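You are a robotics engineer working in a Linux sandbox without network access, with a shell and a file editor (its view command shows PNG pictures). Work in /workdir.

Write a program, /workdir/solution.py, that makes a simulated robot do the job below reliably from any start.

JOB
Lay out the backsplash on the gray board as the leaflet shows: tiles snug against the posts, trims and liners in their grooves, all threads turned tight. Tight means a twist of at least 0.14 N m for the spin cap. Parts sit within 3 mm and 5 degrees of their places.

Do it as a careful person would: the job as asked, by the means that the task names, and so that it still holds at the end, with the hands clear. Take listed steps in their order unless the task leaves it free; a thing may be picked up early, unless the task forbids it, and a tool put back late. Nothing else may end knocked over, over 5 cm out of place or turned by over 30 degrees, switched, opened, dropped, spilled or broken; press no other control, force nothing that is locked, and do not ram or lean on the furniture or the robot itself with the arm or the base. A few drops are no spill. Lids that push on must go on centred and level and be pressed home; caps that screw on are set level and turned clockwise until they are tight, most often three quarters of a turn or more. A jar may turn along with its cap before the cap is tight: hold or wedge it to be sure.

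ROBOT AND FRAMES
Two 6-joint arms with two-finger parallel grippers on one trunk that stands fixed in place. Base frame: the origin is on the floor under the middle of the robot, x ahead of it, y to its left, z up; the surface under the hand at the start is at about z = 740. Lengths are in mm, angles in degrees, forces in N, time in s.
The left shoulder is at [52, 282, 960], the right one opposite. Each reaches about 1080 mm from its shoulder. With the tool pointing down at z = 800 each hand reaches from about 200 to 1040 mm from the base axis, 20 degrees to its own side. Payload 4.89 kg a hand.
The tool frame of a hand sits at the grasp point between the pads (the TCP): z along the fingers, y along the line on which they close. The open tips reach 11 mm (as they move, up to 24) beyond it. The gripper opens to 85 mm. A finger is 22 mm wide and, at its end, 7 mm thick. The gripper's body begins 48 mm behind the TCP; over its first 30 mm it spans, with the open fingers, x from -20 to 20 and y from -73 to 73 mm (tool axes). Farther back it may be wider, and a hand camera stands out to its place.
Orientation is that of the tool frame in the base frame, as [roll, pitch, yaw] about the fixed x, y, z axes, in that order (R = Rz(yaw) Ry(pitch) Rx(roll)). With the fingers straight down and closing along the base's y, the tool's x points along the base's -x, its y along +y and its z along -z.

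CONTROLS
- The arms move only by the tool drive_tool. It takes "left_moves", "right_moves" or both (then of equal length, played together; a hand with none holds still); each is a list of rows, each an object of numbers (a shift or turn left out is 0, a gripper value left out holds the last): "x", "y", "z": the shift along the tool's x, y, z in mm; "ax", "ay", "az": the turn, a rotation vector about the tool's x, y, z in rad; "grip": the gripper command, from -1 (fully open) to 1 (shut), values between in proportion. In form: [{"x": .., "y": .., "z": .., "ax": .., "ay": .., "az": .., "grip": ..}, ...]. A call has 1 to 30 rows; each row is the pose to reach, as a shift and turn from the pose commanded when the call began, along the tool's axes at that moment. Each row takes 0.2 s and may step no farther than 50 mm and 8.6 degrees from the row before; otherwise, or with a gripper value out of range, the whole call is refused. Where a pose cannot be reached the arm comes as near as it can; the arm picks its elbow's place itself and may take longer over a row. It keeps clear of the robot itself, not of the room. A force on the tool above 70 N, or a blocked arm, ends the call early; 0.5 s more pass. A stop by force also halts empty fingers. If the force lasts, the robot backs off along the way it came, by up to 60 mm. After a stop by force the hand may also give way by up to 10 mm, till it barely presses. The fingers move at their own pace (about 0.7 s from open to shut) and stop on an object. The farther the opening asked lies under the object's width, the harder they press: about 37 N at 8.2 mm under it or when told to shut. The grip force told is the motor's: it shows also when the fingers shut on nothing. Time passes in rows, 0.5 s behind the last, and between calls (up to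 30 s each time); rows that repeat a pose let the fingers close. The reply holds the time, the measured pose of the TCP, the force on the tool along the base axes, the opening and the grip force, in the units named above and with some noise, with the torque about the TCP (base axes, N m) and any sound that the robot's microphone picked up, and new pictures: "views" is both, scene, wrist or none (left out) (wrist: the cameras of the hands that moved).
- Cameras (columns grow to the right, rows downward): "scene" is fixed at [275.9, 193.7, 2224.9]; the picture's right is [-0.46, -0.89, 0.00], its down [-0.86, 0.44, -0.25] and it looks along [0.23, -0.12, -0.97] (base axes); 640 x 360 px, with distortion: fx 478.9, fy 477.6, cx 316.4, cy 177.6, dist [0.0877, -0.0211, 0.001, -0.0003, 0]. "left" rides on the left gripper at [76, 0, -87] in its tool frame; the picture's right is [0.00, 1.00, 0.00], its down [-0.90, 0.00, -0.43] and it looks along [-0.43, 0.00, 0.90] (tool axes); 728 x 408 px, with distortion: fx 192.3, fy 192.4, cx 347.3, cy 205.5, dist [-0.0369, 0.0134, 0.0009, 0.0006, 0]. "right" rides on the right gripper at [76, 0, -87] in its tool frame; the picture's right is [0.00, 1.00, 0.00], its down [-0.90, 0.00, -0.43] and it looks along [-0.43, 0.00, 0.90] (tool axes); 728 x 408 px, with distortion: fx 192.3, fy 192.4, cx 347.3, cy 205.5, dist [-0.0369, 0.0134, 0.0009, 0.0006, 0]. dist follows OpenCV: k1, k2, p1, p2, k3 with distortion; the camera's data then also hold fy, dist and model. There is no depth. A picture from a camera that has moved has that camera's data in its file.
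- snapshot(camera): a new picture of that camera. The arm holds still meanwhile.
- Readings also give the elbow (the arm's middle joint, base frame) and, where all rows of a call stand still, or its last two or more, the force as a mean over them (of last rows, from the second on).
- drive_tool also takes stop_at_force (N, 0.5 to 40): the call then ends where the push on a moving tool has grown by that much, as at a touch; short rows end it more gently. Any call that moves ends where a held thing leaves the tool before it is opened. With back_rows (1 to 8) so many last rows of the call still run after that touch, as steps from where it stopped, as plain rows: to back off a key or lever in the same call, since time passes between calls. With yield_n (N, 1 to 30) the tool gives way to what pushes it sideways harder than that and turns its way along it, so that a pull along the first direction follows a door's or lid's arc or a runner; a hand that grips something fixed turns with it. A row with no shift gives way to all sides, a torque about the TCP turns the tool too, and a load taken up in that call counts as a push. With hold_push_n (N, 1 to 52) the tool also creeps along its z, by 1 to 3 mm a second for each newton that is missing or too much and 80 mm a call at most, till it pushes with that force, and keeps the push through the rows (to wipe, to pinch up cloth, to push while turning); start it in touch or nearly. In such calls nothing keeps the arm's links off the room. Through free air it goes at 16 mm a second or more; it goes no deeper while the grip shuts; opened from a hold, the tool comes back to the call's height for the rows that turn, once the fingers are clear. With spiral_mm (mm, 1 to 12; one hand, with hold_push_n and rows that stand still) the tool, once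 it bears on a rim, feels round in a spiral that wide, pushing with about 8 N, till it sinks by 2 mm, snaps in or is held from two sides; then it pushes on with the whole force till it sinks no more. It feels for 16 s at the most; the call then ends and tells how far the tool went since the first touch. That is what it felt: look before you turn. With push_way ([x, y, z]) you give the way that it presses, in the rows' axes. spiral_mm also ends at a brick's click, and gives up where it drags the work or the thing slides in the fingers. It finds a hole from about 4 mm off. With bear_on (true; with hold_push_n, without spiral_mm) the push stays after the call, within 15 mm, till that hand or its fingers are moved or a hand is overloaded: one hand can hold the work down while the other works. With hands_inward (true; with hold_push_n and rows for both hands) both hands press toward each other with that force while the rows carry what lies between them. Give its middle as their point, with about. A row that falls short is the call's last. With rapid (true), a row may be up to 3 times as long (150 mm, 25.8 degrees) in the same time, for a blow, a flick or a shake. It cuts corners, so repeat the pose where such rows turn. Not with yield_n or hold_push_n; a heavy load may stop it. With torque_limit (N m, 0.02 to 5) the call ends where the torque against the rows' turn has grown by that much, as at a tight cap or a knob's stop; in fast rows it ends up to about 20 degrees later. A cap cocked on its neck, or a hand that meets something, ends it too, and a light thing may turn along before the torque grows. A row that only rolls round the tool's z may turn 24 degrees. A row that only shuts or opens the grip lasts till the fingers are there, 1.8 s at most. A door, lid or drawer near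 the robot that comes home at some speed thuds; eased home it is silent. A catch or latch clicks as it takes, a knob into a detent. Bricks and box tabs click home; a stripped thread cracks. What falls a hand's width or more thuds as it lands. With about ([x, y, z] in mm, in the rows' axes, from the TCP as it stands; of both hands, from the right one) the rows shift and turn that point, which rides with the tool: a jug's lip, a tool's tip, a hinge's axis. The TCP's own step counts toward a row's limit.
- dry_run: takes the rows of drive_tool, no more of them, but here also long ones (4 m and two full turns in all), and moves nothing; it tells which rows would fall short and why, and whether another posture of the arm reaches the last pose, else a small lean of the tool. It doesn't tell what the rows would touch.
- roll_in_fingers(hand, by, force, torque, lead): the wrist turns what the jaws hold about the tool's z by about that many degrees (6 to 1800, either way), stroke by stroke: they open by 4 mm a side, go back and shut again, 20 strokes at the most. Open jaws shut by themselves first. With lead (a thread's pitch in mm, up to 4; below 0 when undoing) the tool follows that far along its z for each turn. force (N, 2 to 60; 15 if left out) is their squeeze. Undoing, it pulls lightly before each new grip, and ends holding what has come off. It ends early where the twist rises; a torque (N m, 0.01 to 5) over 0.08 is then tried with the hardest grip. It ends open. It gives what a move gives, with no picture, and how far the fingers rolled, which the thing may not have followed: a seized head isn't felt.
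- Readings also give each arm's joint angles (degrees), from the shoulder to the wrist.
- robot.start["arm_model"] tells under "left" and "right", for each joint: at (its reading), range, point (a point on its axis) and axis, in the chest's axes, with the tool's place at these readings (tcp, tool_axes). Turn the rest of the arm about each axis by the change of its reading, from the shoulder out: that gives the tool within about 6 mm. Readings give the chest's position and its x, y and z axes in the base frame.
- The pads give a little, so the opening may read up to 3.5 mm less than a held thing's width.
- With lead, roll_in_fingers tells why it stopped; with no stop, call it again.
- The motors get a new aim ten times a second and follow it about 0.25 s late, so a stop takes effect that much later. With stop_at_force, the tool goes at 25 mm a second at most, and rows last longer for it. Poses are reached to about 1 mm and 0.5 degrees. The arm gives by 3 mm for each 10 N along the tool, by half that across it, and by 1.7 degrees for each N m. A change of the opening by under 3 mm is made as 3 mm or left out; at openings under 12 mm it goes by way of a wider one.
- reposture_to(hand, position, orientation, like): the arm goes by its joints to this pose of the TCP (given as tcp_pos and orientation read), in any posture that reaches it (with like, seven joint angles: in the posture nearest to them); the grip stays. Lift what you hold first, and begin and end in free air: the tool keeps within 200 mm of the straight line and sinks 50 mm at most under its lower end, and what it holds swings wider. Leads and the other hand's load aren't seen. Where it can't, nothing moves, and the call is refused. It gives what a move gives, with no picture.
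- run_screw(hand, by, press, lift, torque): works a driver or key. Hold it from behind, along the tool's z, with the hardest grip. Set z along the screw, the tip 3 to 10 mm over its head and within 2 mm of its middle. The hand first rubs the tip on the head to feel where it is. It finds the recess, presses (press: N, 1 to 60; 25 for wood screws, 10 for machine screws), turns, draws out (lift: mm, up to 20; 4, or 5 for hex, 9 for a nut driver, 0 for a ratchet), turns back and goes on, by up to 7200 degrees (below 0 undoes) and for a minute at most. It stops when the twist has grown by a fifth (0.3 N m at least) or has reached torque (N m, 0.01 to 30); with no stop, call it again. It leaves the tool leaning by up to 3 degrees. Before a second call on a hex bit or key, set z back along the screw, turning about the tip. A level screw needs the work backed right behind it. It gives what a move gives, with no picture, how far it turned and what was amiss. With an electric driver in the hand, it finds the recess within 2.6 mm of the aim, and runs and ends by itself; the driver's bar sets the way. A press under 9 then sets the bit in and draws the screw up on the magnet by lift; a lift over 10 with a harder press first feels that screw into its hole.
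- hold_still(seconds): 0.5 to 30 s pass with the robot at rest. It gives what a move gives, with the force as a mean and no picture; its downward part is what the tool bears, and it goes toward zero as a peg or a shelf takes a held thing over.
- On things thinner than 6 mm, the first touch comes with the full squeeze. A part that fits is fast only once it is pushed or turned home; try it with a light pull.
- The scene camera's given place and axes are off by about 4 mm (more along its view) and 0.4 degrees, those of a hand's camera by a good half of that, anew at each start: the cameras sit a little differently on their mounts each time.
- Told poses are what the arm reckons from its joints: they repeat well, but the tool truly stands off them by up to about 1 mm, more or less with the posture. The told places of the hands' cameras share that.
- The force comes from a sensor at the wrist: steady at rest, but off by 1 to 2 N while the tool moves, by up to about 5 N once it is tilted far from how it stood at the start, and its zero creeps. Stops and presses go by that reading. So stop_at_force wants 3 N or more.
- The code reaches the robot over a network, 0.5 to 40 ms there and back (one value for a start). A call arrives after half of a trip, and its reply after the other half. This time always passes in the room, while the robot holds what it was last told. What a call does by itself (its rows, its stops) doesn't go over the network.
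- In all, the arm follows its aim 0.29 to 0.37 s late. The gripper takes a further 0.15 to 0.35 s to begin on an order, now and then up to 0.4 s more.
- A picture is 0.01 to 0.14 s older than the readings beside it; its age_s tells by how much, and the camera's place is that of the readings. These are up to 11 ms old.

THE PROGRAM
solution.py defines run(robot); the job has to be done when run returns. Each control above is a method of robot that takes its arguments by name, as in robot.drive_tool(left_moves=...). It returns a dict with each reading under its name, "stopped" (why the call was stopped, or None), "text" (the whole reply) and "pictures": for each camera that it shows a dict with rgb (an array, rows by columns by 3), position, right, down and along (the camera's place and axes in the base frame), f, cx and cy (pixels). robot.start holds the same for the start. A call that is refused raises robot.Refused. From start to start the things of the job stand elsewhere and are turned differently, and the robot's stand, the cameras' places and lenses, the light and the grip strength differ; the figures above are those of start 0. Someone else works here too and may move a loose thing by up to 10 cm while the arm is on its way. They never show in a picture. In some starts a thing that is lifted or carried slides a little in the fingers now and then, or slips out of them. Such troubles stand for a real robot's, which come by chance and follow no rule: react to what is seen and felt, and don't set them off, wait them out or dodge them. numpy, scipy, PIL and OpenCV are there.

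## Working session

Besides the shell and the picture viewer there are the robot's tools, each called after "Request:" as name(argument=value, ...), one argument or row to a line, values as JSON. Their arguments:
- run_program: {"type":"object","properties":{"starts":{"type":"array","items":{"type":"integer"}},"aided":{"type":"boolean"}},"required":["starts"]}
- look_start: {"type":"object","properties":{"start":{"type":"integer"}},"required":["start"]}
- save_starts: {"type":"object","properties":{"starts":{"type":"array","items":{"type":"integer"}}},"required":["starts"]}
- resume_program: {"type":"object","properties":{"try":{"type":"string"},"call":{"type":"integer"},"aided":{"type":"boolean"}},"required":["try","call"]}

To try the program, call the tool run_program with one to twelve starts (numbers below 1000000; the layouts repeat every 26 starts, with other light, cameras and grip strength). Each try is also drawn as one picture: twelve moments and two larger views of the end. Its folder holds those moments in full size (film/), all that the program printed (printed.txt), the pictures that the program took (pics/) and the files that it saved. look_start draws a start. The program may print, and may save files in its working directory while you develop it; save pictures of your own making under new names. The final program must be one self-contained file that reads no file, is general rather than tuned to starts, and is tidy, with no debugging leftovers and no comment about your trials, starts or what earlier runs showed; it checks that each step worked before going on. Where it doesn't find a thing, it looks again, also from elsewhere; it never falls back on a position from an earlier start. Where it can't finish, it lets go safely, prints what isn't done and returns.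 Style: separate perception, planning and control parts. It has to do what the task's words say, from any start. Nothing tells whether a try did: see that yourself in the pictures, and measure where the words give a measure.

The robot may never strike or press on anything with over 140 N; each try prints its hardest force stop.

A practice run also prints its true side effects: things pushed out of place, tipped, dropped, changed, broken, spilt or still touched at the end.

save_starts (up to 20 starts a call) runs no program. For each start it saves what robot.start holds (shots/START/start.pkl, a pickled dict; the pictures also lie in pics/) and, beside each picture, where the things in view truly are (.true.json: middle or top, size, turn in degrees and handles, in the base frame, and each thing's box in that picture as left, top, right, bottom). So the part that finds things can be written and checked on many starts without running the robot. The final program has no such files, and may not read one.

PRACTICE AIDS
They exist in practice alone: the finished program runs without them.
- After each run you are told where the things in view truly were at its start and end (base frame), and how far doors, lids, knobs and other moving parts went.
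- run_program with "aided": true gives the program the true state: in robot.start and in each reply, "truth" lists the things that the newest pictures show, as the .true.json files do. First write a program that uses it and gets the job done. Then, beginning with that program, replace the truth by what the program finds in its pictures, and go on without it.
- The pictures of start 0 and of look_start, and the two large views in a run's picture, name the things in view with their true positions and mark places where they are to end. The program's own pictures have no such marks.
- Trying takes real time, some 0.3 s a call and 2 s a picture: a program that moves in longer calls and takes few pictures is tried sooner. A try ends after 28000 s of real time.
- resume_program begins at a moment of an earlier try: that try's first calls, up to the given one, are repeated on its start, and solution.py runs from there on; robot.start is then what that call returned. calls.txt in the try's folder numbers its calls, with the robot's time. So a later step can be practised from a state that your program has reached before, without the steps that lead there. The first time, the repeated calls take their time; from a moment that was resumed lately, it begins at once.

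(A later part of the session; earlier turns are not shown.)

```bash
cd /workdir; cat src/a_geom.py
```

```text
"""Lays out the backsplash: posts, two rows of tiles, spin caps, trims and liners.

The file has four parts: geometry, perception, planning and control; run() is at the end.
Lengths are in mm, angles in degrees. A pose is a 4 x 4 matrix in the robot's base frame.
"""
import collections
import contextlib
import functools
import itertools

import cv2
import numpy as np
from scipy import ndimage, optimize
from scipy.spatial.transform import Rotation

# ======================================================================================
# Geometry: poses, the parts, the board and the gripper
# ======================================================================================

TABLE_Z = 740.0
BOARD_THICKNESS = 12.0
RECESS_DEPTH = 3.0
TILE_THICKNESS = 12.0
BOARD_Z = TABLE_Z + BOARD_THICKNESS
TILE_PITCH = 103.0
UP = np.array([0.0, 0.0, 1.0])


def pose(position=(0, 0, 0), yaw=0.0, rotation=None):
    result = np.eye(4)
    result[:3, :3] = turn('z', yaw) if rotation is None else rotation
    result[:3, 3] = position
    return result


def turn(axes, angles):
    return Rotation.from_euler(axes, angles, degrees=True).as_matrix()


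def inverse(frame):
    return pose(-frame[:3, :3].T @ frame[:3, 3], rotation=frame[:3, :3].T)


def apply(frame, points):
    return np.asarray(points, float) @ frame[:3, :3].T + frame[:3, 3]


def shifted(frame, shift):
    """The frame moved along the base axes."""
    return pose(frame[:3, 3] + shift, rotation=frame[:3, :3])


def nudged(frame, step):
    """The frame shifted along and turned about its own axes."""
    return frame @ pose(step[:3], rotation=Rotation.from_rotvec(step[3:], degrees=True).as_matrix())


def step_between(first, second):
    """The step for which nudged(first, step) is the second frame."""
    relative = inverse(first) @ second
    return np.r_[relative[:3, 3], Rotation.from_matrix(relative[:3, :3]).as_rotvec(degrees=True)]


def yaw_of(frame):
    return np.degrees(np.arctan2(frame[1, 0], frame[0, 0]))


def tilt_of(frame):
    return np.degrees(np.arccos(np.clip(frame[2, 2], -1, 1)))


def wrap(angle, period=360.0):
    return (angle + period / 2) % period - period / 2


def unit(vectors):
    return vectors / np.maximum(np.linalg.norm(vectors, axis=-1, keepdims=True), 1e-9)


def rectangle(length, width, radius=0.0):
    """The corners of a rectangle, counter-clockwise, rounded if a radius is given."""
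    corners = []
    for index, (x, y) in enumerate(((1, 1), (-1, 1), (-1, -1), (1, -1))):
        for angle in np.radians(90 * index + np.linspace(0, 90, 4 if radius else 1)):
            corners.append((x * (length / 2 - radius) + radius * np.cos(angle),
                            y * (width / 2 - radius) + radius * np.sin(angle)))
    return np.array(corners)


def circle(diameter, sides=32):
    angles = np.linspace(0, 2 * np.pi, sides, endpoint=False)
    return diameter / 2 * np.c_[np.cos(angles), np.sin(angles)]


class Prism:
    """A convex outline drawn out along one axis; it is given in the next two axes in turn."""

    def __init__(self, outline, low, high, along='z'):
        order = {'x': [2, 0, 1], 'y': [1, 2, 0], 'z': [0, 1, 2]}[along]
        outline = np.array(outline, float)
        outline = outline[cv2.convexHull(np.float32(outline), returnPoints=False)[:, 0]]
        count = len(outline)
        side = unit(np.roll(outline, -1, 0) - outline)
        normals = np.vstack([np.c_[side[:, 1], -side[:, 0], np.zeros(count)], -UP, UP])[:, order]
        self.corners = np.vstack([np.c_[outline, np.full(count, z)] for z in (low, high)])[:, order]
        self.normals = normals
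        self.offsets = (normals @ self.corners.T).max(1)
        self.edges = []
        for i in range(count):
            j = (i + 1) % count
            self.edges += [(i, j, i, count), (count + i, count + j, i, count + 1), (j, count + j, i, j)]

    def entry(self, origin, rays):
        """The multiple of each ray at which it enters the prism; infinite where it misses."""
        rate = rays @ self.normals.T
        reach = (self.offsets - self.normals @ origin) / np.where(abs(rate) < 1e-9, 1e-9, rate)
        first = np.where(rate < -1e-9, reach, 0).max(-1)
        last = np.where(rate < -1e-9, np.inf, reach).min(-1)
        return np.where(first < last, first, np.inf)


def box(x, y, z):
    """A prism between the given bounds."""
    return Prism(rectangle(x[1] - x[0], y[1] - y[0]) + [np.mean(x), np.mean(y)], *z)


class Solid:
    """A union of prisms, with points spread along their edges."""

    def __init__(self, prisms, spacing=2.0):
        self.prisms, self.spacing = prisms, spacing
        self.corners = np.vstack([prism.corners for prism in prisms])
        rows = []
        for prism in prisms:
            for start, end, first, second in prism.edges:
                start, span = prism.corners[start], prism.corners[end] - prism.corners[start]
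                count = max(1, round(np.linalg.norm(span) / spacing))
                rows += [(start + span * (k + 0.5) / count, unit(span), prism.normals[first],
                          prism.normals[second]) for k in range(count)]
        self.points, self.tangents, self.first, self.second = np.array(rows).transpose(1, 0, 2)
        self.core = np.array([(1 - share) * prism.corners.mean(0) + share * corner for prism in prisms
                              for corner in prism.corners[::1 + len(prism.corners) // 12]
                              for share in (0.25, 0.5, 0.7)])

    def entry(self, frame, origin, rays):
        origin, rays = apply(inverse(frame), origin), rays @ frame[:3, :3]
        return np.min([prism.entry(origin, rays) for prism in self.prisms], axis=0)

    def distance(self, frame, points):
        """A lower bound of each point's distance from the solid; below zero inside it."""
        points = apply(inverse(frame), points)
        return np.min([(points @ prism.normals.T - prism.offsets).max(-1) for prism in self.prisms], axis=0)


class Kind:
    """What is known about one sort of part. Its frame lies in the middle of its underside."""

    def __init__(self, name, colour, prisms, grip_width, pinch_heights, period, skin=None):
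        self.name, self.colour = name, colour
        self.grip_width = grip_width          # the fingers close along the part's y ...
        self.pinch_heights = pinch_heights    # ... with their tips this high over its underside
        self.period = period                  # it looks the same after this turn about z
        corners = np.vstack([prism.corners for prism in prisms])
        self.length, self.width, self.height = np.ptp(corners, axis=0)
        self.small = self.length < 50
        spacing = np.clip(self.length / 50, 1.5, 4.0)
        self.solid = Solid(prisms, spacing)
        self.skin = Solid(skin, spacing) if skin else self.solid    # what shows the colour


def tile_kind(colour, glaze):
    outline = rectangle(100, 50, radius=5)
    return Kind(f'{colour} tile', colour, [Prism(outline, 0, TILE_THICKNESS)], 50, (2, 6), 180,
                skin=[Prism(outline, TILE_THICKNESS - glaze, TILE_THICKNESS)])


def trim_kind(name, length):
    outline = rectangle(length, 12)
    return Kind(name, 'brass', [Prism(outline, 0, 24)], 12, (4, 14, 17), 180, skin=[Prism(outline, 23.5, 24)])


POST = Kind('post', 'blue', [box((-17, 17), (-17, 17), (0, 3)), Prism(circle(8, 16), 3, 37),
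                             box((-12, 12), (-1.3, 1.3), (3, 14)),
                             box((-1.3, 1.3), (-12, 12), (3, 14))], 8, (17, 26), 90)
CAP = Kind('spin cap', 'red', [Prism(circle(38), 0, 4), Prism(circle(22), 4, 26.5),
                               box((-18, 18), (-2, 2), (4, 24.5))], 21, (8, 14), 180)
TILES = {'teal': tile_kind('teal', 2.0), 'white': tile_kind('white', 0.5),
         'yellow': tile_kind('yellow', 1.5)}
LONG_TRIM = trim_kind('long trim', 409)
SHORT_TRIM = trim_kind('short trim', 103)
LINER = Kind('liner', 'black', [Prism(
    [(-8, 0), (8, 0), (8, 19), (6.5, 22.5), (3, 24), (-3, 24), (-6.5, 22.5), (-8, 19)],
    -101.5, 101.5, along='x')], 16, (4, 14, 17), 180)
BARS = (LONG_TRIM, SHORT_TRIM, LINER)
CAP_FLATS = 22.5    # the cap's eight-sided body has flats this far round from its wings

# The board's frame lies in the middle of its top; x runs from the counter edge to the wall cabinet.
BOARD_SIZE = (210.0, 470.0)
BOARD = Solid([Prism(rectangle(*BOARD_SIZE), -BOARD_THICKNESS, 0)], 6.0)
POCKETS_Y = (TILE_PITCH, 0.0, -TILE_PITCH)
TILE_PLACES = [(x, y) for x in (-26.5, 26.5) for y in (154.5, 51.5, -51.5, -154.5)]
RECESSES = [(0, y, 35, 35) for y in POCKETS_Y] + [    # middle x, y and size in x, y
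    (-59.5, 0, 13, 410), (61.5, 0, 17, 410), (0, 212.5, 104, 13), (0, -212.5, 104, 13)]

# The leaflet's frame lies on the table under the middle of its lower edge; it leans toward x.
LEAFLET = Solid([Prism([(0, 0), (4, 0), (264, 143), (0, 175)], -210, 210, along='y')], 8.0)
SHEET = Solid([box((0, 1), (-210, 210), (0, 297))], 6.0)
SHEET_ON_LEAFLET = pose((0, 0, 4), rotation=turn('y', 28.8))

CAMERA = Solid([box((20, 98), (-24, 24), (-125, -82))], 8.0)    # in the tool frame


def tip_reach(gap):
    """How far the finger tips reach beyond the TCP at this opening."""
    return np.sqrt(57 ** 2 - (gap / 2 - 5.5) ** 2) - 32.2


def levelled(frame):
    """The pose put exactly onto the table, a recess, the board or the tiles, if it is close to that."""
    for level in (TABLE_Z, BOARD_Z, BOARD_Z - RECESS_DEPTH, BOARD_Z + TILE_THICKNESS):
        if abs(frame[2, 3] - level) < 1.7 and tilt_of(frame) < 2.5:
            return pose((*frame[:2, 3], level), yaw_of(frame))
    return frame


def resting_pose(kind, frame, things):
    """How a part would come to rest on the things if it were let down over this level pose."""
    x, y = np.meshgrid(*(np.linspace(1 - size / 2, size / 2 - 1, int(size / 6) + 2)
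                         for size in (kind.length, kind.width)))
    points = apply(frame, np.c_[x.ravel(), y.ravel(), np.zeros(x.size)])
    points[:, 2] = TABLE_Z
    sky = frame[:3, 3] + 1e5 * UP
    shares = np.min([solid.entry(place, sky, points - sky) for solid, place in things] + [np.ones(x.size)], axis=0)
    ground = sky[2] + shares * (TABLE_Z - sky[2])
    height, *slopes = optimize.linprog([1, 0, 0], -np.c_[np.ones(x.size), x.ravel(), y.ravel()], -ground,
                                       bounds=[(None, None), (-0.7, 0.7), (-0.7, 0.7)]).x
    pitch, roll = np.degrees(np.arctan(slopes))
    return nudged(pose((*frame[:2, 3], height), yaw_of(frame)), np.r_[0, 0, 0, roll, -pitch, 0])


@functools.lru_cache(maxsize=None)
def gripper(gap):
    """The hand in its tool frame, without the camera."""
    tip, inner, outer = tip_reach(gap), gap / 2, 45 + gap / 3
    prisms = [box((-20, 20), (-40, 40), (-78, -48)), Prism(circle(84, 12), -300, -70)]
    for side in (1, -1):
        for half_width, outline in (
                (11, [(inner, tip), (inner, tip - 38), (inner + 8, tip - 38), (inner + 7, tip)]),
                (14, [(inner + 6, tip - 17), (inner + 6, tip - 38), (inner + 19, tip - 48),
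                      (inner + 13, tip - 22)]),
                (20, [(inner + 4, tip - 38), (4, -75), (outer, -85), (outer, -55), (inner + 20, tip - 38)])):
            prisms.append(Prism(np.array(outline) * [side, 1], -half_width, half_width, along='x'))
    return Solid(prisms, 5.0)
```

```bash
cd /workdir; cat src/c_plan.py
```

```text
# ======================================================================================
# Planning: the places to fill, reach, clearance, grasps and routes
# ======================================================================================

HANDS = {'left': 1, 'right': -1}    # the sign of y on each hand's side
DOWN = pose(rotation=np.diag([-1.0, 1.0, -1.0]))
EASY_SPAN, FULL_SPAN = 803.0, 813.0    # shoulder to wrist: for fine work, and at the most
BAR_HOLD = 16.0    # finger tips over a bar's underside, so that they stay above the tiles
SURVEYS = (    # rounds of views for the left hand, mirrored for the right: place, yaw and lean
    [((540, 330, 990), 0, 0), ((740, 330, 990), 0, 0), ((880, 330, 990), 0, 15)],
    [((420, 480, 930), 20, 0), ((680, 540, 930), 20, 0), ((900, 450, 940), 0, 25), ((800, 150, 970), 0, 15),
     ((620, 150, 950), -30, 0), ((400, 150, 930), -30, 0)])


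class Slot:
    """A place on the board that is to be filled.

    Its part is first set down on the landing, beside the place, and goes in from there.
    """

    def __init__(self, name, kind, board, position, yaw, aside):
        self.name, self.kind = name, kind
        self.pose = board @ pose(position, yaw)
        self.landing = board @ pose(np.add(position, aside), yaw)
        self.at_end = abs(position[1]) > TILE_PITCH
        self.part = None    # the part that has been chosen for it

    @property
    def done(self):
        return bool(self.part and self.part.placed and self.holds(self.part.pose))

    def error(self, frame, place=None):
        """Shift and turn from this place to a part's pose, in the place's axes."""
        place = self.pose if place is None else place
        return min((step_between(place, frame @ pose(yaw=yaw)) for yaw in range(0, 360, self.kind.period)),
                   key=lambda step: np.linalg.norm(step[3:]))

    def holds(self, frame):
        """Whether a part at this pose sits well in the place."""
        error = self.error(frame)
        turned = np.linalg.norm(error[3:5] if self.kind is CAP else error[3:])
        return np.linalg.norm(error[:3]) < 2.4 and turned < 4

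    def is_ready(self, frame):
        """Whether a part at this pose only has to be pushed, lifted or screwed in."""
        if self.kind is CAP:
            return (abs(self.error(frame)[:3]) < [3.5, 3.5, 12]).all()
        if self.kind in TILES.values():
            outside = self.at_end and np.linalg.norm(self.error(frame)[1:3]) < 6
            return (abs(self.error(frame)) < [20 if outside else 3, 24, 2.5, 4, 4, 7]).all()
        return (abs(self.error(frame, self.landing)) < [12, 6, 1.7, 2.5, 2.5, 10]).all()


def plan_slots(board, pattern):
    """The places in the leaflet's order."""
    sides, low = ('left', 'middle', 'right'), RECESS_DEPTH
    rows = [(f'{side} post', POST, (0, y, -low), 0, (-35.5, 0, low)) for side, y in zip(sides, POCKETS_Y)]
    rows += [(f'{"back" if x > 0 else "front"} tile {index % 4 + 1} ({colour})', TILES[colour],
              (x, y, 0), 90, (18 if x > 0 else -11, 0, 0))
             for index, (colour, (x, y)) in enumerate(zip(pattern, TILE_PLACES))]
    rows += [(f'{side} spin cap', CAP, (0, y, TILE_THICKNESS), 0, (0, 0, 0)) for side, y in zip(sides, POCKETS_Y)]
    rows += [(f'{side} short trim', SHORT_TRIM, (0, 212.5 * sign, -low), 0, (0, 14 * sign, low))
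             for side, sign in HANDS.items()]
    rows += [('long trim', LONG_TRIM, (-59.5, 0, -low), 90, (-16, 0, low))]
    rows += [(f'{side} liner', LINER, (61.5, 102.5 * sign, -low), 90, (19, 0, low)) for side, sign in HANDS.items()]
    return [Slot(name, kind, board, *place) for name, kind, *place in rows]


def posture(hand, tool):
    """The distance from shoulder to wrist and the last joint's angle that a tool pose needs."""
    wrist = tool[:3, 3] - 242 * tool[:3, 2] - [60, 420 * HANDS[hand], 960]
    heading = np.arctan2(wrist[1], wrist[0]) + HANDS[hand] * np.arcsin(134 / max(np.hypot(*wrist[:2]), 135))
    ahead, aside = np.array([np.cos(heading), np.sin(heading), 0]), np.array([-np.sin(heading), np.cos(heading), 0])
    link = unit(np.cross(tool[:3, 2], aside))
    wrist = wrist - 100 * link
    roll = np.degrees(np.arctan2(tool[:3, 1] @ link, -tool[:3, 0] @ link))
    return np.hypot(wrist @ ahead, wrist[2]), roll


def reaches(hand, tool, span=EASY_SPAN):
    needed, roll = posture(hand, tool)
    return 170 < needed < span and abs(roll) < 165


def upright(position, yaw=0.0):
    """The tool pointing down; with a yaw of zero its camera is on the robot's side."""
    return pose(position, yaw) @ DOWN


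def leaned(tool, hand, angle, pivot):
    """The tool tipped about the pivot, so that it points farther away from its shoulder."""
    away = unit((pivot - [60, 420 * HANDS[hand], 0]) * [1, 1, 0])
    rotation = Rotation.from_rotvec(angle * np.cross(away, UP), degrees=True).as_matrix()
    return pose(pivot, rotation=rotation) @ shifted(tool, -pivot)


def path(hand, start, goal, stride, swing=8.0):
    """Evenly spaced poses to the goal; the wrist turns the way that its joint allows."""
    roll = posture(hand, goal)[1] - posture(hand, start)[1]
    rest = step_between(start, goal @ pose(yaw=-roll))[3:]
    shift = goal[:3, 3] - start[:3, 3]
    turned = np.linalg.norm(rest + [0, 0, roll]) if abs(roll) < 30 else np.linalg.norm(rest) + abs(roll)
    count = int(max(1, np.ceil(np.linalg.norm(shift) / stride), np.ceil(turned / swing)))
    return [shifted(nudged(start, np.r_[0, 0, 0, rest * share]) @ pose(yaw=roll * share), shift * share)
            for share in np.arange(1, count + 1) / count]


def clearance(moving, things):
    """The least distance between two lists of (solid, pose), as far as it is under 40 mm."""
    least = 40.0
    for solid, frame in moving:
        points = apply(frame, solid.points)
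        for other, place in things:
            theirs = apply(place, other.points)
            near = ((points > theirs.min(0) - least) & (points < theirs.max(0) + least)).all(1)
            if near.any():
                least = min(least, other.distance(place, points[near]).min())
            near = ((theirs > points.min(0) - least) & (theirs < points.max(0) + least)).all(1)
            if near.any():
                least = min(least, solid.distance(frame, theirs[near]).min())
    return least


def hand_solids(tool, gap, load=None, held=None):
    """The hand with its load; that counts twice, also as it would hang after sliding a little."""
    solids = [(gripper(round(gap)), tool), (CAMERA, tool)]
    if load:
        solids += [(load.kind.solid, shifted(tool @ held, -sag * UP)) for sag in (0, 2 + 0.02 * load.kind.length)]
    return solids


def over_table(solids):
    return min(apply(frame, solid.corners)[:, 2].min() for solid, frame in solids) - TABLE_Z


def plan_hover(tool, gap, things, load=None, held=None):
    """The tool raised until the hand and its load are clear; beside something tall, less room will do."""
    for margin, rise in itertools.product((11, 5, -20), range(0, 100, 3)):
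        solids = hand_solids(shifted(tool, rise * UP), gap, load, held)
        if over_table(solids) > 12 and clearance(solids, things) > margin:
            break
    return shifted(tool, rise * UP)


def plan_route(hand, start, goal, gap, things, load=None, held=None):
    """Waypoints up, across and down: as low as the things allow, and round the leaflet if need be.

    A long way leads over the height of the loose parts, since any of them may have been moved.
    """
    floor = 10 if np.linalg.norm(goal[:2, 3] - start[:2, 3]) < 40 else 30

    def free(legs, margin):
        for first, second in zip(legs, legs[1:]):
            for tool in [first] + path(hand, first, second, 20):
                solids = hand_solids(tool, gap, load, held)
                if (not reaches(hand, tool, FULL_SPAN + 2) or over_table(solids) < floor
                        or clearance(solids, things) < margin):
                    return False
        return True

    for margin in (9, 4):
        if free([start, goal], margin):
            return [goal]
        for rise in (0, 10, 22, 36, 55, 80, 120):
            first, last = (shifted(tool, UP * (rise + max(start[2, 3], goal[2, 3]) - tool[2, 3]))
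                           for tool in (start, goal))
            back = [shifted(tool, [min(0, 760 - tool[0, 3]), 0, 0]) for tool in (first, last)]
            for legs in ([first, last], [first, back[0], last], [first, back[1], last], [first, *back, last]):
                if free(legs, margin):
                    legs = [start] + legs + [goal]
                    return [tool for before, tool in zip(legs, legs[1:]) if abs(tool - before).max() > 1e-3]
    return None


def plan_view(hand, point, yaw, height, things):
    """A pose that shows the point just in front of the open fingers, or None."""
    for turn_by, lean in itertools.product((0, 30, -30, 60, -60, 90, -90), range(0, 46, 5)):
        tool = leaned(upright(point + height * UP, yaw + turn_by), hand, lean, point)
        if reaches(hand, tool) and clearance(hand_solids(tool, 85), things) > 12:
            return tool
    return None


class Grasp:
    """How a hand takes a part: `held` is the part's pose in the tool frame once it is gripped."""

    def __init__(self, hand, kind, height, yaw, offset=0, pitch=0, roll=0, spare=22):
        self.hand, self.kind, self.gap = hand, kind, kind.grip_width + spare
        self.square = pitch == roll == 0
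        dip = np.sin(np.radians([abs(pitch), abs(roll)]))
        self.height = height + 11 * dip[0] + (spare / 2 + 7) * dip[1]
        tip = pose((0, 0, -tip_reach(kind.grip_width)))
        self.held = inverse(pose((offset, 0, self.height), yaw) @ pose(rotation=turn('y', pitch)) @ DOWN @ tip)
        self._rolled = pose((0, 0, kind.width / 2 * dip[1]), rotation=turn('x', roll))

    def tool(self, frame):
        """The tool's pose for gripping the part where it lies."""
        return frame @ self._rolled @ inverse(self.held)

    def hover(self, frame):
        """The tool's pose before it goes in, with the finger tips just over the part."""
        return self.tool(frame) @ pose((0, 0, min(self.height - self.kind.height, -10) - 18))

    def room(self, frame, things):
        """The open hand's clearance on its way in."""
        tool = self.tool(frame)
        if over_table(hand_solids(tool, self.kind.grip_width)) < 1.5:
            return -1.0
        return min(clearance(hand_solids(place, self.gap), things)
                   for place in (tool, tool @ pose((0, 0, -15)), self.hover(frame)))

    def serves(self, slot):
        """Whether the part can go straight to its place in this grasp."""
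        return self.square and bool(placing_tools(self.hand, self.kind, slot.landing, self.held))


def placing_tools(hand, kind, place, held):
    """The tool poses that would put a held part onto a place, the easiest first."""
    tools = [place @ pose(yaw=yaw) @ inverse(held) for yaw in range(0, 360, kind.period)]
    return sorted((tool for tool in tools if reaches(hand, tool)), key=lambda tool: abs(posture(hand, tool)[1]))


def grasp_choices(kind, frame, slot):
    """Grasps that the arms can reach: first the square ones, then the leaning ones, the simplest first."""
    offsets = [0] if kind.small else [0, 10, -10, 20, -20] + ([40, -40] if kind is LINER else [])
    skews = {POST: (0, 25, -25), CAP: (CAP_FLATS, -CAP_FLATS)}.get(kind, [0])
    yaws = [yaw + skew for yaw in range(0, 360, kind.period) for skew in skews]
    heights = [BAR_HOLD] if kind in BARS and slot.is_ready(frame) else kind.pinch_heights
    rolls = range(-24, 25, 6) if kind in BARS else [0]
    for leans in ([(0, 0)], [lean for lean in itertools.product(range(-48, 49, 8), rolls) if any(lean)]):
        ranked = []
        for hand, height, yaw, offset, lean in itertools.product(HANDS, heights, yaws, offsets, leans):
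            grasp = Grasp(hand, kind, height, yaw, offset, *lean)
            tool = grasp.tool(frame)
            if reaches(hand, tool):
                span, roll = posture(hand, tool)
                cost = (abs(lean[0]) + 2.5 * abs(lean[1]) + 0.2 * abs(offset) + 0.3 * height
                        + 2 * (yaw % kind.period != 0) + abs(roll) / 60 + span / 100
                        - HANDS[hand] * frame[1, 3] / 40 + 100 * (not grasp.serves(slot)))
                ranked.append((cost, hand, (height, yaw, offset, *lean)))
        yield from sorted(ranked)[:150]


def plan_grasp(kind, frame, slot, things):
    """The simplest grasp with room around it; failing that, the one with the most room."""
    best, most = None, 0.5
    for _, hand, choice in grasp_choices(kind, frame, slot):
        for spare in (22, 14, 8):
            grasp = Grasp(hand, kind, *choice, spare)
            room = min(grasp.room(frame, things), spare / 2 - 1)
            if room > 3.5 or (room > 1.8 and choice[0] > 12 and spare > 8):
                return grasp
            if room > most:
                best, most = grasp, room
    return best


def plan_fetch(scene, slot):
    """The loose part to use for a place, with a grasp: the one chosen before, else the easiest."""
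    options = []
    for part in scene.loose(slot.kind):
        grasp = plan_grasp(part.kind, part.pose, slot, scene.things(part))
        if grasp:
            way = np.linalg.norm(part.pose[:3, 3] - slot.pose[:3, 3]) + 500 * (not grasp.serves(slot))
            options.append((0 if part is slot.part else way, part, grasp))
    return min(options, key=lambda option: option[0])[1:] if options else (None, None)


def plan_clearing(scene, slot, slots):
    """A loose part that hems in the one that a place needs, with a grasp and a place of its own."""
    for part, other in itertools.product(scene.loose(slot.kind), scene.parts):
        if other is part or other.placed or other.lost or clearance(
                [(part.kind.solid, part.pose)], [(other.kind.solid, other.pose)]) > 35:
            continue
        rest = [thing for thing in scene.things(part) if thing[1] is not other.pose]
        its_slot = next(each for each in slots if each.kind is other.kind and not each.done)
        grasp = plan_grasp(other.kind, other.pose, its_slot, scene.things(other))
        if grasp and plan_grasp(part.kind, part.pose, slot, rest):
            return other, grasp, its_slot
    return None


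def plan_stopover(hand, part, held, slot, things):
    """A free spot on the table, near the held part, from which it can go straight to its place."""
    here, kind = part.pose[:2, 3], part.kind
    spots = [(np.hypot(x - here[0], y - here[1]) + 2 * abs(turn_by), x, y, turn_by)
             for x in range(420, 920, 20) for y in range(-480, 481, 30) for turn_by in (0, 15, -15, 40, -40)]
    for _, x, y, turn_by in sorted(spots):
        frame = pose((x, y, TABLE_Z), yaw_of(part.pose) + turn_by)
        tool = frame @ inverse(held)
        if not reaches(hand, tool) or clearance([(kind.solid, frame)], things) < 24:
            continue
        onward = (Grasp(other, kind, kind.pinch_heights[0], yaw)
                  for other in HANDS for yaw in range(0, 360, kind.period))
        if clearance(hand_solids(tool, kind.grip_width + 16), things) > 8 and any(
                reaches(grasp.hand, grasp.tool(frame), EASY_SPAN - 15) and grasp.serves(slot)
                and grasp.room(frame, things) > 6 for grasp in onward):
            return frame
    return None


def plan_push(hand, slot, frame, board):
    """The next push that a tile needs to be snug: the fingers' gap and the tool's waypoints; or None.

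    The push toward the posts first steers the tile into line with the gap between their fins.
    """
    place = apply(inverse(board), slot.pose[:3, 3])
    outline = apply(inverse(board) @ frame, rectangle(100, 50) @ np.eye(2, 3))
    for axis, half, gap in ((0, 25, 50), (1, 50, 20)):
        side = np.sign(place[axis])
        proud = np.sort(side * outline[:, axis])[-2:] - abs(place[axis]) - half
        if proud.max() > 1.3 if axis == 0 else proud.mean() > 0.9 and slot.at_end:
            outward = side * board[:3, axis]
            end = slot.pose[:3, 3] + (half + 10.4) * outward + (3 + tip_reach(gap)) * UP
            last = min((upright(end, yaw_of(board) + 90 * axis + yaw) for yaw in (0, 180)),
                       key=lambda tool: abs(posture(hand, tool)[1]))
            astray = (outline[:, 1].mean() - place[1]) * board[:3, 1] * (axis == 0 and proud.mean() > 4)
            return gap, [shifted(last, (proud.max() + 5) * outward + 2.5 * astray),
                         shifted(last, max(proud.mean() - 3, 0.5) * outward), last]
    return None
```

```bash
cd /workdir; sed -n 1,330p src/d_ctrl.py
```

```text
# ======================================================================================
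# Control: the hands, and the steps of the job with their checks
# ======================================================================================

WIDE = 85.0
THREAD_PITCH = 2.0
THREAD_START = 6.5    # how high over the tiles a cap rests before it is turned
SLIDES = [(x, 0, z) for z in (3, 6, 0) for x in (0, 4, -4) if x or z]    # how a load may shift in the fingers
TIGHT = 0.25    # N m; the job asks for 0.14


class Setback(Exception):
    """A step did not work out; after a new look it may be tried again."""


class Hand:
    """One arm with its gripper and its camera."""

    def __init__(self, robot, name):
        self.robot, self.name, self.readings = robot, name, dict(robot.start)
        self.anchor = np.eye(4)     # takes the poses that the arm tells into the scene
        self.mount = np.zeros(6)    # from the camera's told frame to its true one
        self.aim = self.tool        # the pose commanded last
        self.load = self.held = None

    def reading(self, name):
        return np.array(self.readings[f'{self.name}_{name}'], float)

    @property
    def tool(self):
        return self.anchor @ pose(self.reading('tcp_pos'), rotation=turn('xyz', self.reading('orientation')))

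    @property
    def gap(self):
        return float(self.reading('finger_gap'))

    def correct(self, change):
        """Takes into account that the hand stands otherwise in the scene than was thought."""
        self.anchor, self.aim = change @ self.anchor, change @ self.aim

    def send(self, steps, gap=None, **options):
        """One call, whose rows are steps from the aim. Tells whether a touch ended it."""
        rows = [dict(zip(('x', 'y', 'z', 'ax', 'ay', 'az'), np.r_[step[:3], np.radians(step[3:])].tolist()))
                for step in steps]
        if gap is not None:
            rows[0]['grip'] = 1 - 2 * min(gap, WIDE) / WIDE
        try:
            self.readings.update(self.robot.drive_tool(**{f'{self.name}_moves': rows}, **options))
        except self.robot.Refused as refusal:
            raise Setback(f'the {self.name} arm refused a move: {refusal}') from None
        stop = self.readings['stopped']
        self.aim = self.tool if stop else nudged(self.aim, steps[-1])
        if 'hold_push_n' in options and not stop:
            self.aim = self.tool @ pose((0, 0, 0.3 * options['hold_push_n']))
        if self.load:
            part = self.load
            part.pose = self.tool @ self.held
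            if self.gap < part.kind.grip_width - 5 or 'left the tool' in (stop or ''):
                self.load, part.lost = None, True
                raise Setback(f'the {part.kind.name} slipped out of the fingers')
        if stop and 'asked' not in stop:
            raise Setback(f'the {self.name} arm was {stop}')
        return bool(stop)

    def follow(self, tools, gap=None, **options):
        for first in range(0, len(tools), 20):
            if self.send([step_between(self.aim, tool) for tool in tools[first:first + 20]], gap, **options):
                return True
        return False

    def move(self, goal, gap=None):
        """A straight move through free air."""
        self.follow(path(self.name, self.aim, goal, 30 if self.load else 45) + [goal], gap)
        lag = step_between(self.aim, self.tool)
        if np.linalg.norm(lag[:3]) > 1.5 or np.linalg.norm(lag[3:]) > 0.7:
            self.aim = self.tool

    def settle(self, goal, tolerance=0.3, lever=50.0):
        """Brings the measured pose onto the goal; a turn counts by what it does at the lever's end."""
        for _ in range(4):
            miss = step_between(self.tool, goal)
            if np.hypot(*miss[:2]) < tolerance and abs(miss[2]) < 1 and (
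                    np.radians(abs(miss[3:])) * [40, 0.5 * lever, lever] < tolerance).all():
                break
            self.move(nudged(self.aim, miss))
        self.aim = nudged(goal, np.clip(step_between(goal, self.tool), -0.3, 0.3) * [0, 0, 1, 0, 0, 0])

    def feel(self, *goals, stride=1.5, force=4.0):
        """Slow straight moves that end at a touch; tells whether there was one."""
        legs = zip((self.aim, *goals), goals)
        return self.follow([tool for leg in legs for tool in path(self.name, *leg, stride)], stop_at_force=force)

    def grip(self, gap):
        self.send([np.zeros(6)], gap)

    def release(self, gap):
        self.load = None
        self.grip(gap)

    def twist(self, angle, pace, **options):
        """Turns about the tool's z, clockwise if positive; tells whether the torque ended it."""
        count = int(np.ceil(abs(angle) / pace))
        return self.send([np.r_[np.zeros(5), angle * share] for share in np.arange(1, count + 1) / count], **options)


class Job:
    """The whole task: looks at the table, then fills one place after the other."""

    def __init__(self, robot):
        self.robot = robot
        self.hands = {name: Hand(robot, name) for name in HANDS}
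        self.scene = Scene()
        self.slots = []

    # ---------------------------------------------------------------- moving about

    def travel(self, hand, goal, gap=None):
        route = plan_route(hand.name, hand.aim, goal, max(hand.gap, gap or 0), self.scene.things(hand.load),
                           hand.load, hand.held)
        if route is None:
            raise Setback(f'no free way for the {hand.name} hand')
        for index, tool in enumerate(route):
            hand.move(tool, gap if index or len(route) == 1 else None)

    def rise(self, hand):
        """Straight up, until the hand and its load are clear."""
        hand.move(plan_hover(hand.aim, hand.gap, self.scene.things(hand.load), hand.load, hand.held))

    def park(self, hand):
        place = upright((450, 600 * HANDS[hand.name], 1000))
        if np.linalg.norm(hand.aim[:3, 3] - place[:3, 3]) > 20:
            self.travel(hand, place, WIDE)

    def use(self, name):
        """Clears the other hand out of the way."""
        for hand in self.hands.values():
            if hand.name != name:
                self.park(hand)
        return self.hands[name]

    def nearest_hand(self, point):
        """The hand that is at work if it reaches round the point with ease, else the one on that side."""
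        busy = min(self.hands.values(), key=lambda hand: abs(hand.aim[1, 3]))
        beyond = upright(np.r_[point[:2], BOARD_Z + 60] + [50, -60 * HANDS[busy.name], 0])
        return busy.name if reaches(busy.name, beyond) else 'left' if point[1] > 0 else 'right'

    # ---------------------------------------------------------------- looking

    def look(self, hand):
        """A new picture. Where it shows enough of the board, the hand is brought into line with that."""
        data = self.robot.snapshot(camera=hand.name)['pictures'][hand.name]
        blinds = [(gripper(round(each.gap)), each.tool) for each in self.hands.values()]
        picture = Picture(data, hand.anchor, hand.mount, blinds)
        if self.slots:
            change = align(picture, self.scene)
            picture.move(change)
            hand.correct(change)
        return picture

    def look_at(self, point, yaw=0.0, height=115.0, name=None):
        hand = self.use(name or self.nearest_hand(point))
        view = plan_view(hand.name, point, yaw, height, self.scene.things())
        if view is None:
            raise Setback(f'no view of {point[:2].round()}')
        self.travel(hand, view, WIDE)
        return self.look(hand)

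    def look_over(self, part, name, yaw, height):
        """A picture of a part; the long trim only fits in from high up and crosswise."""
        if part.kind is LONG_TRIM:
            yaw, height = wrap(yaw_of(part.pose) + 90, 180), 150
        return self.look_at(part.pose[:3, 3], yaw, height, name)

    def survey(self, views):
        """Pictures of the whole table; each view is a place, a yaw and a lean for the left hand."""
        pictures = []
        for name, side in HANDS.items():
            hand = self.use(name) if self.slots else self.hands[name]
            for (x, y, z), yaw, lean in views:
                point = np.array([x, side * y, z], float)
                tool = upright(point, side * yaw) @ pose(rotation=turn('y', -lean))
                if reaches(name, tool) and clearance(hand_solids(tool, WIDE), self.scene.things()) > 12:
                    self.travel(hand, tool, WIDE)
                    pictures.append((hand, self.look(hand)))
        return pictures

    def calibrate_hand(self, hand):
        """Feels how high the board is for this hand, then finds how its camera is mounted."""
        board = self.scene.board
        spot = upright(apply(board, (-86, 0, tip_reach(0))), yaw_of(board))
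        self.travel(hand, shifted(spot, 70 * UP))
        hand.move(shifted(spot, 40 * UP), 0)
        hand.feel(shifted(spot, 6 * UP), stride=5)
        if hand.feel(shifted(spot, -6 * UP), stride=1, force=3) and abs(hand.tool[2, 3] - spot[2, 3]) < 4:
            log('touch', hand.name, hand.tool[2, 3] - spot[2, 3], hand.reading('wrist_force'))  # DEV
            hand.correct(pose((spot[2, 3] - hand.tool[2, 3]) * UP))
        hand.move(shifted(spot, 50 * UP))
        pictures = []
        for x, y, yaw in ((0, 0, -90), (-30, 90, -20), (-30, -90, 20), (0, 0, 90)):
            self.travel(hand, upright(apply(board, (x, y, 100)), yaw_of(board) + yaw), WIDE)
            pictures.append(self.look(hand))
        mount, seen, support = calibrate(pictures, board)
        log('calibrated', hand.name, mount, seen[:3, 3], yaw_of(seen), tilt_of(seen), support)  # DEV
        if support < 0.4:
            raise Setback(f'the {hand.name} camera could not be calibrated')
        hand.mount = mount
        return pose(seen[:3, 3], yaw_of(seen))

    def read_leaflet(self):
        board = self.scene.board
        for ahead, aside, height in ((160, 0, 208), (140, -80, 190), (120, 70, 230), (60, 0, 250)):
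            hand = self.use(self.nearest_hand(board[:3, 3]))
            self.travel(hand, upright(apply(board, (ahead, aside, height))) @ pose(rotation=turn('y', -25)), WIDE)
            picture = self.look(hand)
            leaflet = find_leaflet([picture], board)
            pattern = leaflet is not None and read_pattern(picture, leaflet)
            if pattern:
                self.scene.leaflet = leaflet
                return pattern, picture
        raise Setback('the leaflet could not be read')

    def prepare(self):
        """Finds the board, the leaflet and the parts, and plans the places."""
        views = []
        for round_of_views in SURVEYS:
            views += self.survey(round_of_views)
            self.scene.board = find_board([picture for _, picture in views])
            if self.scene.board is not None:
                break
        else:
            raise Setback('the board was not found')
        for index, name in enumerate(HANDS):
            hand = self.use(name)
            seen = self.calibrate_hand(hand)
            if index == 0:
                self.scene.board = seen
            hand.correct(self.scene.board @ inverse(seen))
        for hand, picture in views:
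            picture.frame = hand.anchor @ nudged(picture.told, hand.mount)
        pattern, picture = self.read_leaflet()
        self.slots = plan_slots(self.scene.board, pattern)
        add_missing(self.scene, self.slots, [picture for _, picture in views] + [picture])
        log('pattern', pattern, len(self.scene.parts), 'parts')  # DEV

    def trace(self, part):
        """Looks from three sides at the place where a part was lost, and finds it there if it can."""
        point, pictures = np.r_[part.pose[:2, 3], BOARD_Z], []
        name = self.nearest_hand(point)
        for yaw in (-70, 0, 70):
            with contextlib.suppress(Setback):
                pictures.append(self.look_at(point, yaw, 140 + part.kind.length / 8, name))
        guesses = [part.pose] + [slot.pose for slot in self.slots if slot.part is part]
        area = (point[:2], 170 + part.kind.length / 2)
        fit = pictures and find_fallen(pictures, part.kind, area, self.scene.things(), guesses)
        if fit:
            part.pose, part.lost = levelled(fit.pose), False
            review(self.scene, pictures)
        log('traced', part.kind.name, fit and (fit.pose[:3, 3], round(tilt_of(fit.pose)), round(fit.score, 2)), truth_of(part))  # DEV

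    def search(self, kind):
        """Looks for the lost parts where they were last; for the kind that is needed, all over the table."""
        scene, lost = self.scene, [part for part in self.scene.parts if part.lost]
        for part in lost:
            self.trace(part)
        if any(clearance([(part.kind.solid, part.pose)], [(BOARD, scene.board)]) < 30 for part in lost):
            self.audit()
        scene.parts = [part for part in scene.parts if part not in lost or not part.lost]
        for views in SURVEYS:
            if shortfall(scene, self.slots, kind) <= 0:
                return
            pictures = [picture for _, picture in self.survey(views)]
            review(scene, pictures)
            scene.parts = [part for part in scene.parts if not part.lost]
            add_missing(scene, self.slots, pictures)
            fit = shortfall(scene, self.slots, kind) > 0 and find_fallen(pictures, kind, WORK_AREA, scene.things())
            if fit:
                scene.parts.append(Part(kind, levelled(fit.pose)))
        if not scene.loose(kind):
            raise Setback(f'no {kind.name} was found')

    def inspect(self, hand, slot):
        """Lifts the hand off the part that it has just moved, and looks how that lies."""
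        part = slot.part
        self.rise(hand)
        picture = self.look_over(part, hand.name, yaw_of(hand.aim @ DOWN), 75)
        fit = fit_placed([picture], part, slot.pose, self.scene.things(part))
        part.pose, part.lost = fit.pose, fit.score < SURE
        log('inspect', round(fit.score, 2), slot.error(fit.pose), truth_of(part))  # DEV
        if part.lost:
            raise Setback(f'the {part.kind.name} is not where it was put')

    def accept(self, slot):
        """Counts the part as placed if it was seen to sit well; otherwise it is looked for anew."""
        slot.part.placed = slot.holds(slot.part.pose)
        if not slot.part.placed:
            slot.part.lost = True
            raise Setback(f'the {slot.kind.name} does not sit right')

    def audit(self):
        """Looks over the board; a part that no longer sits in its place counts as lost."""
        pictures = [self.look_at(apply(self.scene.board, (0, y, 0)), 0, 130) for y in (110, -110)]
        for slot in self.slots:
            part, things = slot.part, self.scene.things(slot.part)
            if slot.done and any(in_view(picture, part, things) for picture in pictures):
                fit = fit_placed(pictures, part, slot.pose, things)
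                log('audit', slot.name, round(fit.score, 2), slot.error(fit.pose), truth_of(part))  # DEV
                if fit.score < SURE or not slot.holds(fit.pose):
                    closer = [self.look_over(part, None, yaw, 90) for yaw in (-45, 45)]
                    fit = fit_placed(closer, part, slot.pose, things)
                    log('   closer', round(fit.score, 2), slot.error(fit.pose), truth_of(part))  # DEV
                    part.pose, part.lost = fit.pose, fit.score < 0.75 * SURE
                    part.placed = not part.lost and slot.holds(fit.pose)

    # ---------------------------------------------------------------- taking a part and setting it down

    def approach(self, part, grasp, slot):
        """Brings the open hand over the part, looking from afar and from near by. Returns the grasp."""
        for _ in range(4):
            hand = self.hands[grasp.hand]
            far = self.look_over(part, hand.name, yaw_of(grasp.tool(part.pose) @ DOWN),
                                 150 if part.kind in BARS else 115)
            review(self.scene, [far], part)
            if part.lost:
                raise Setback(f'the {part.kind.name} is not where it was')
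            grasp = plan_grasp(part.kind, part.pose, slot, self.scene.things(part))
            if grasp is None:
                raise Setback(f'the {part.kind.name} cannot be gripped')
            if grasp.hand == hand.name:
```

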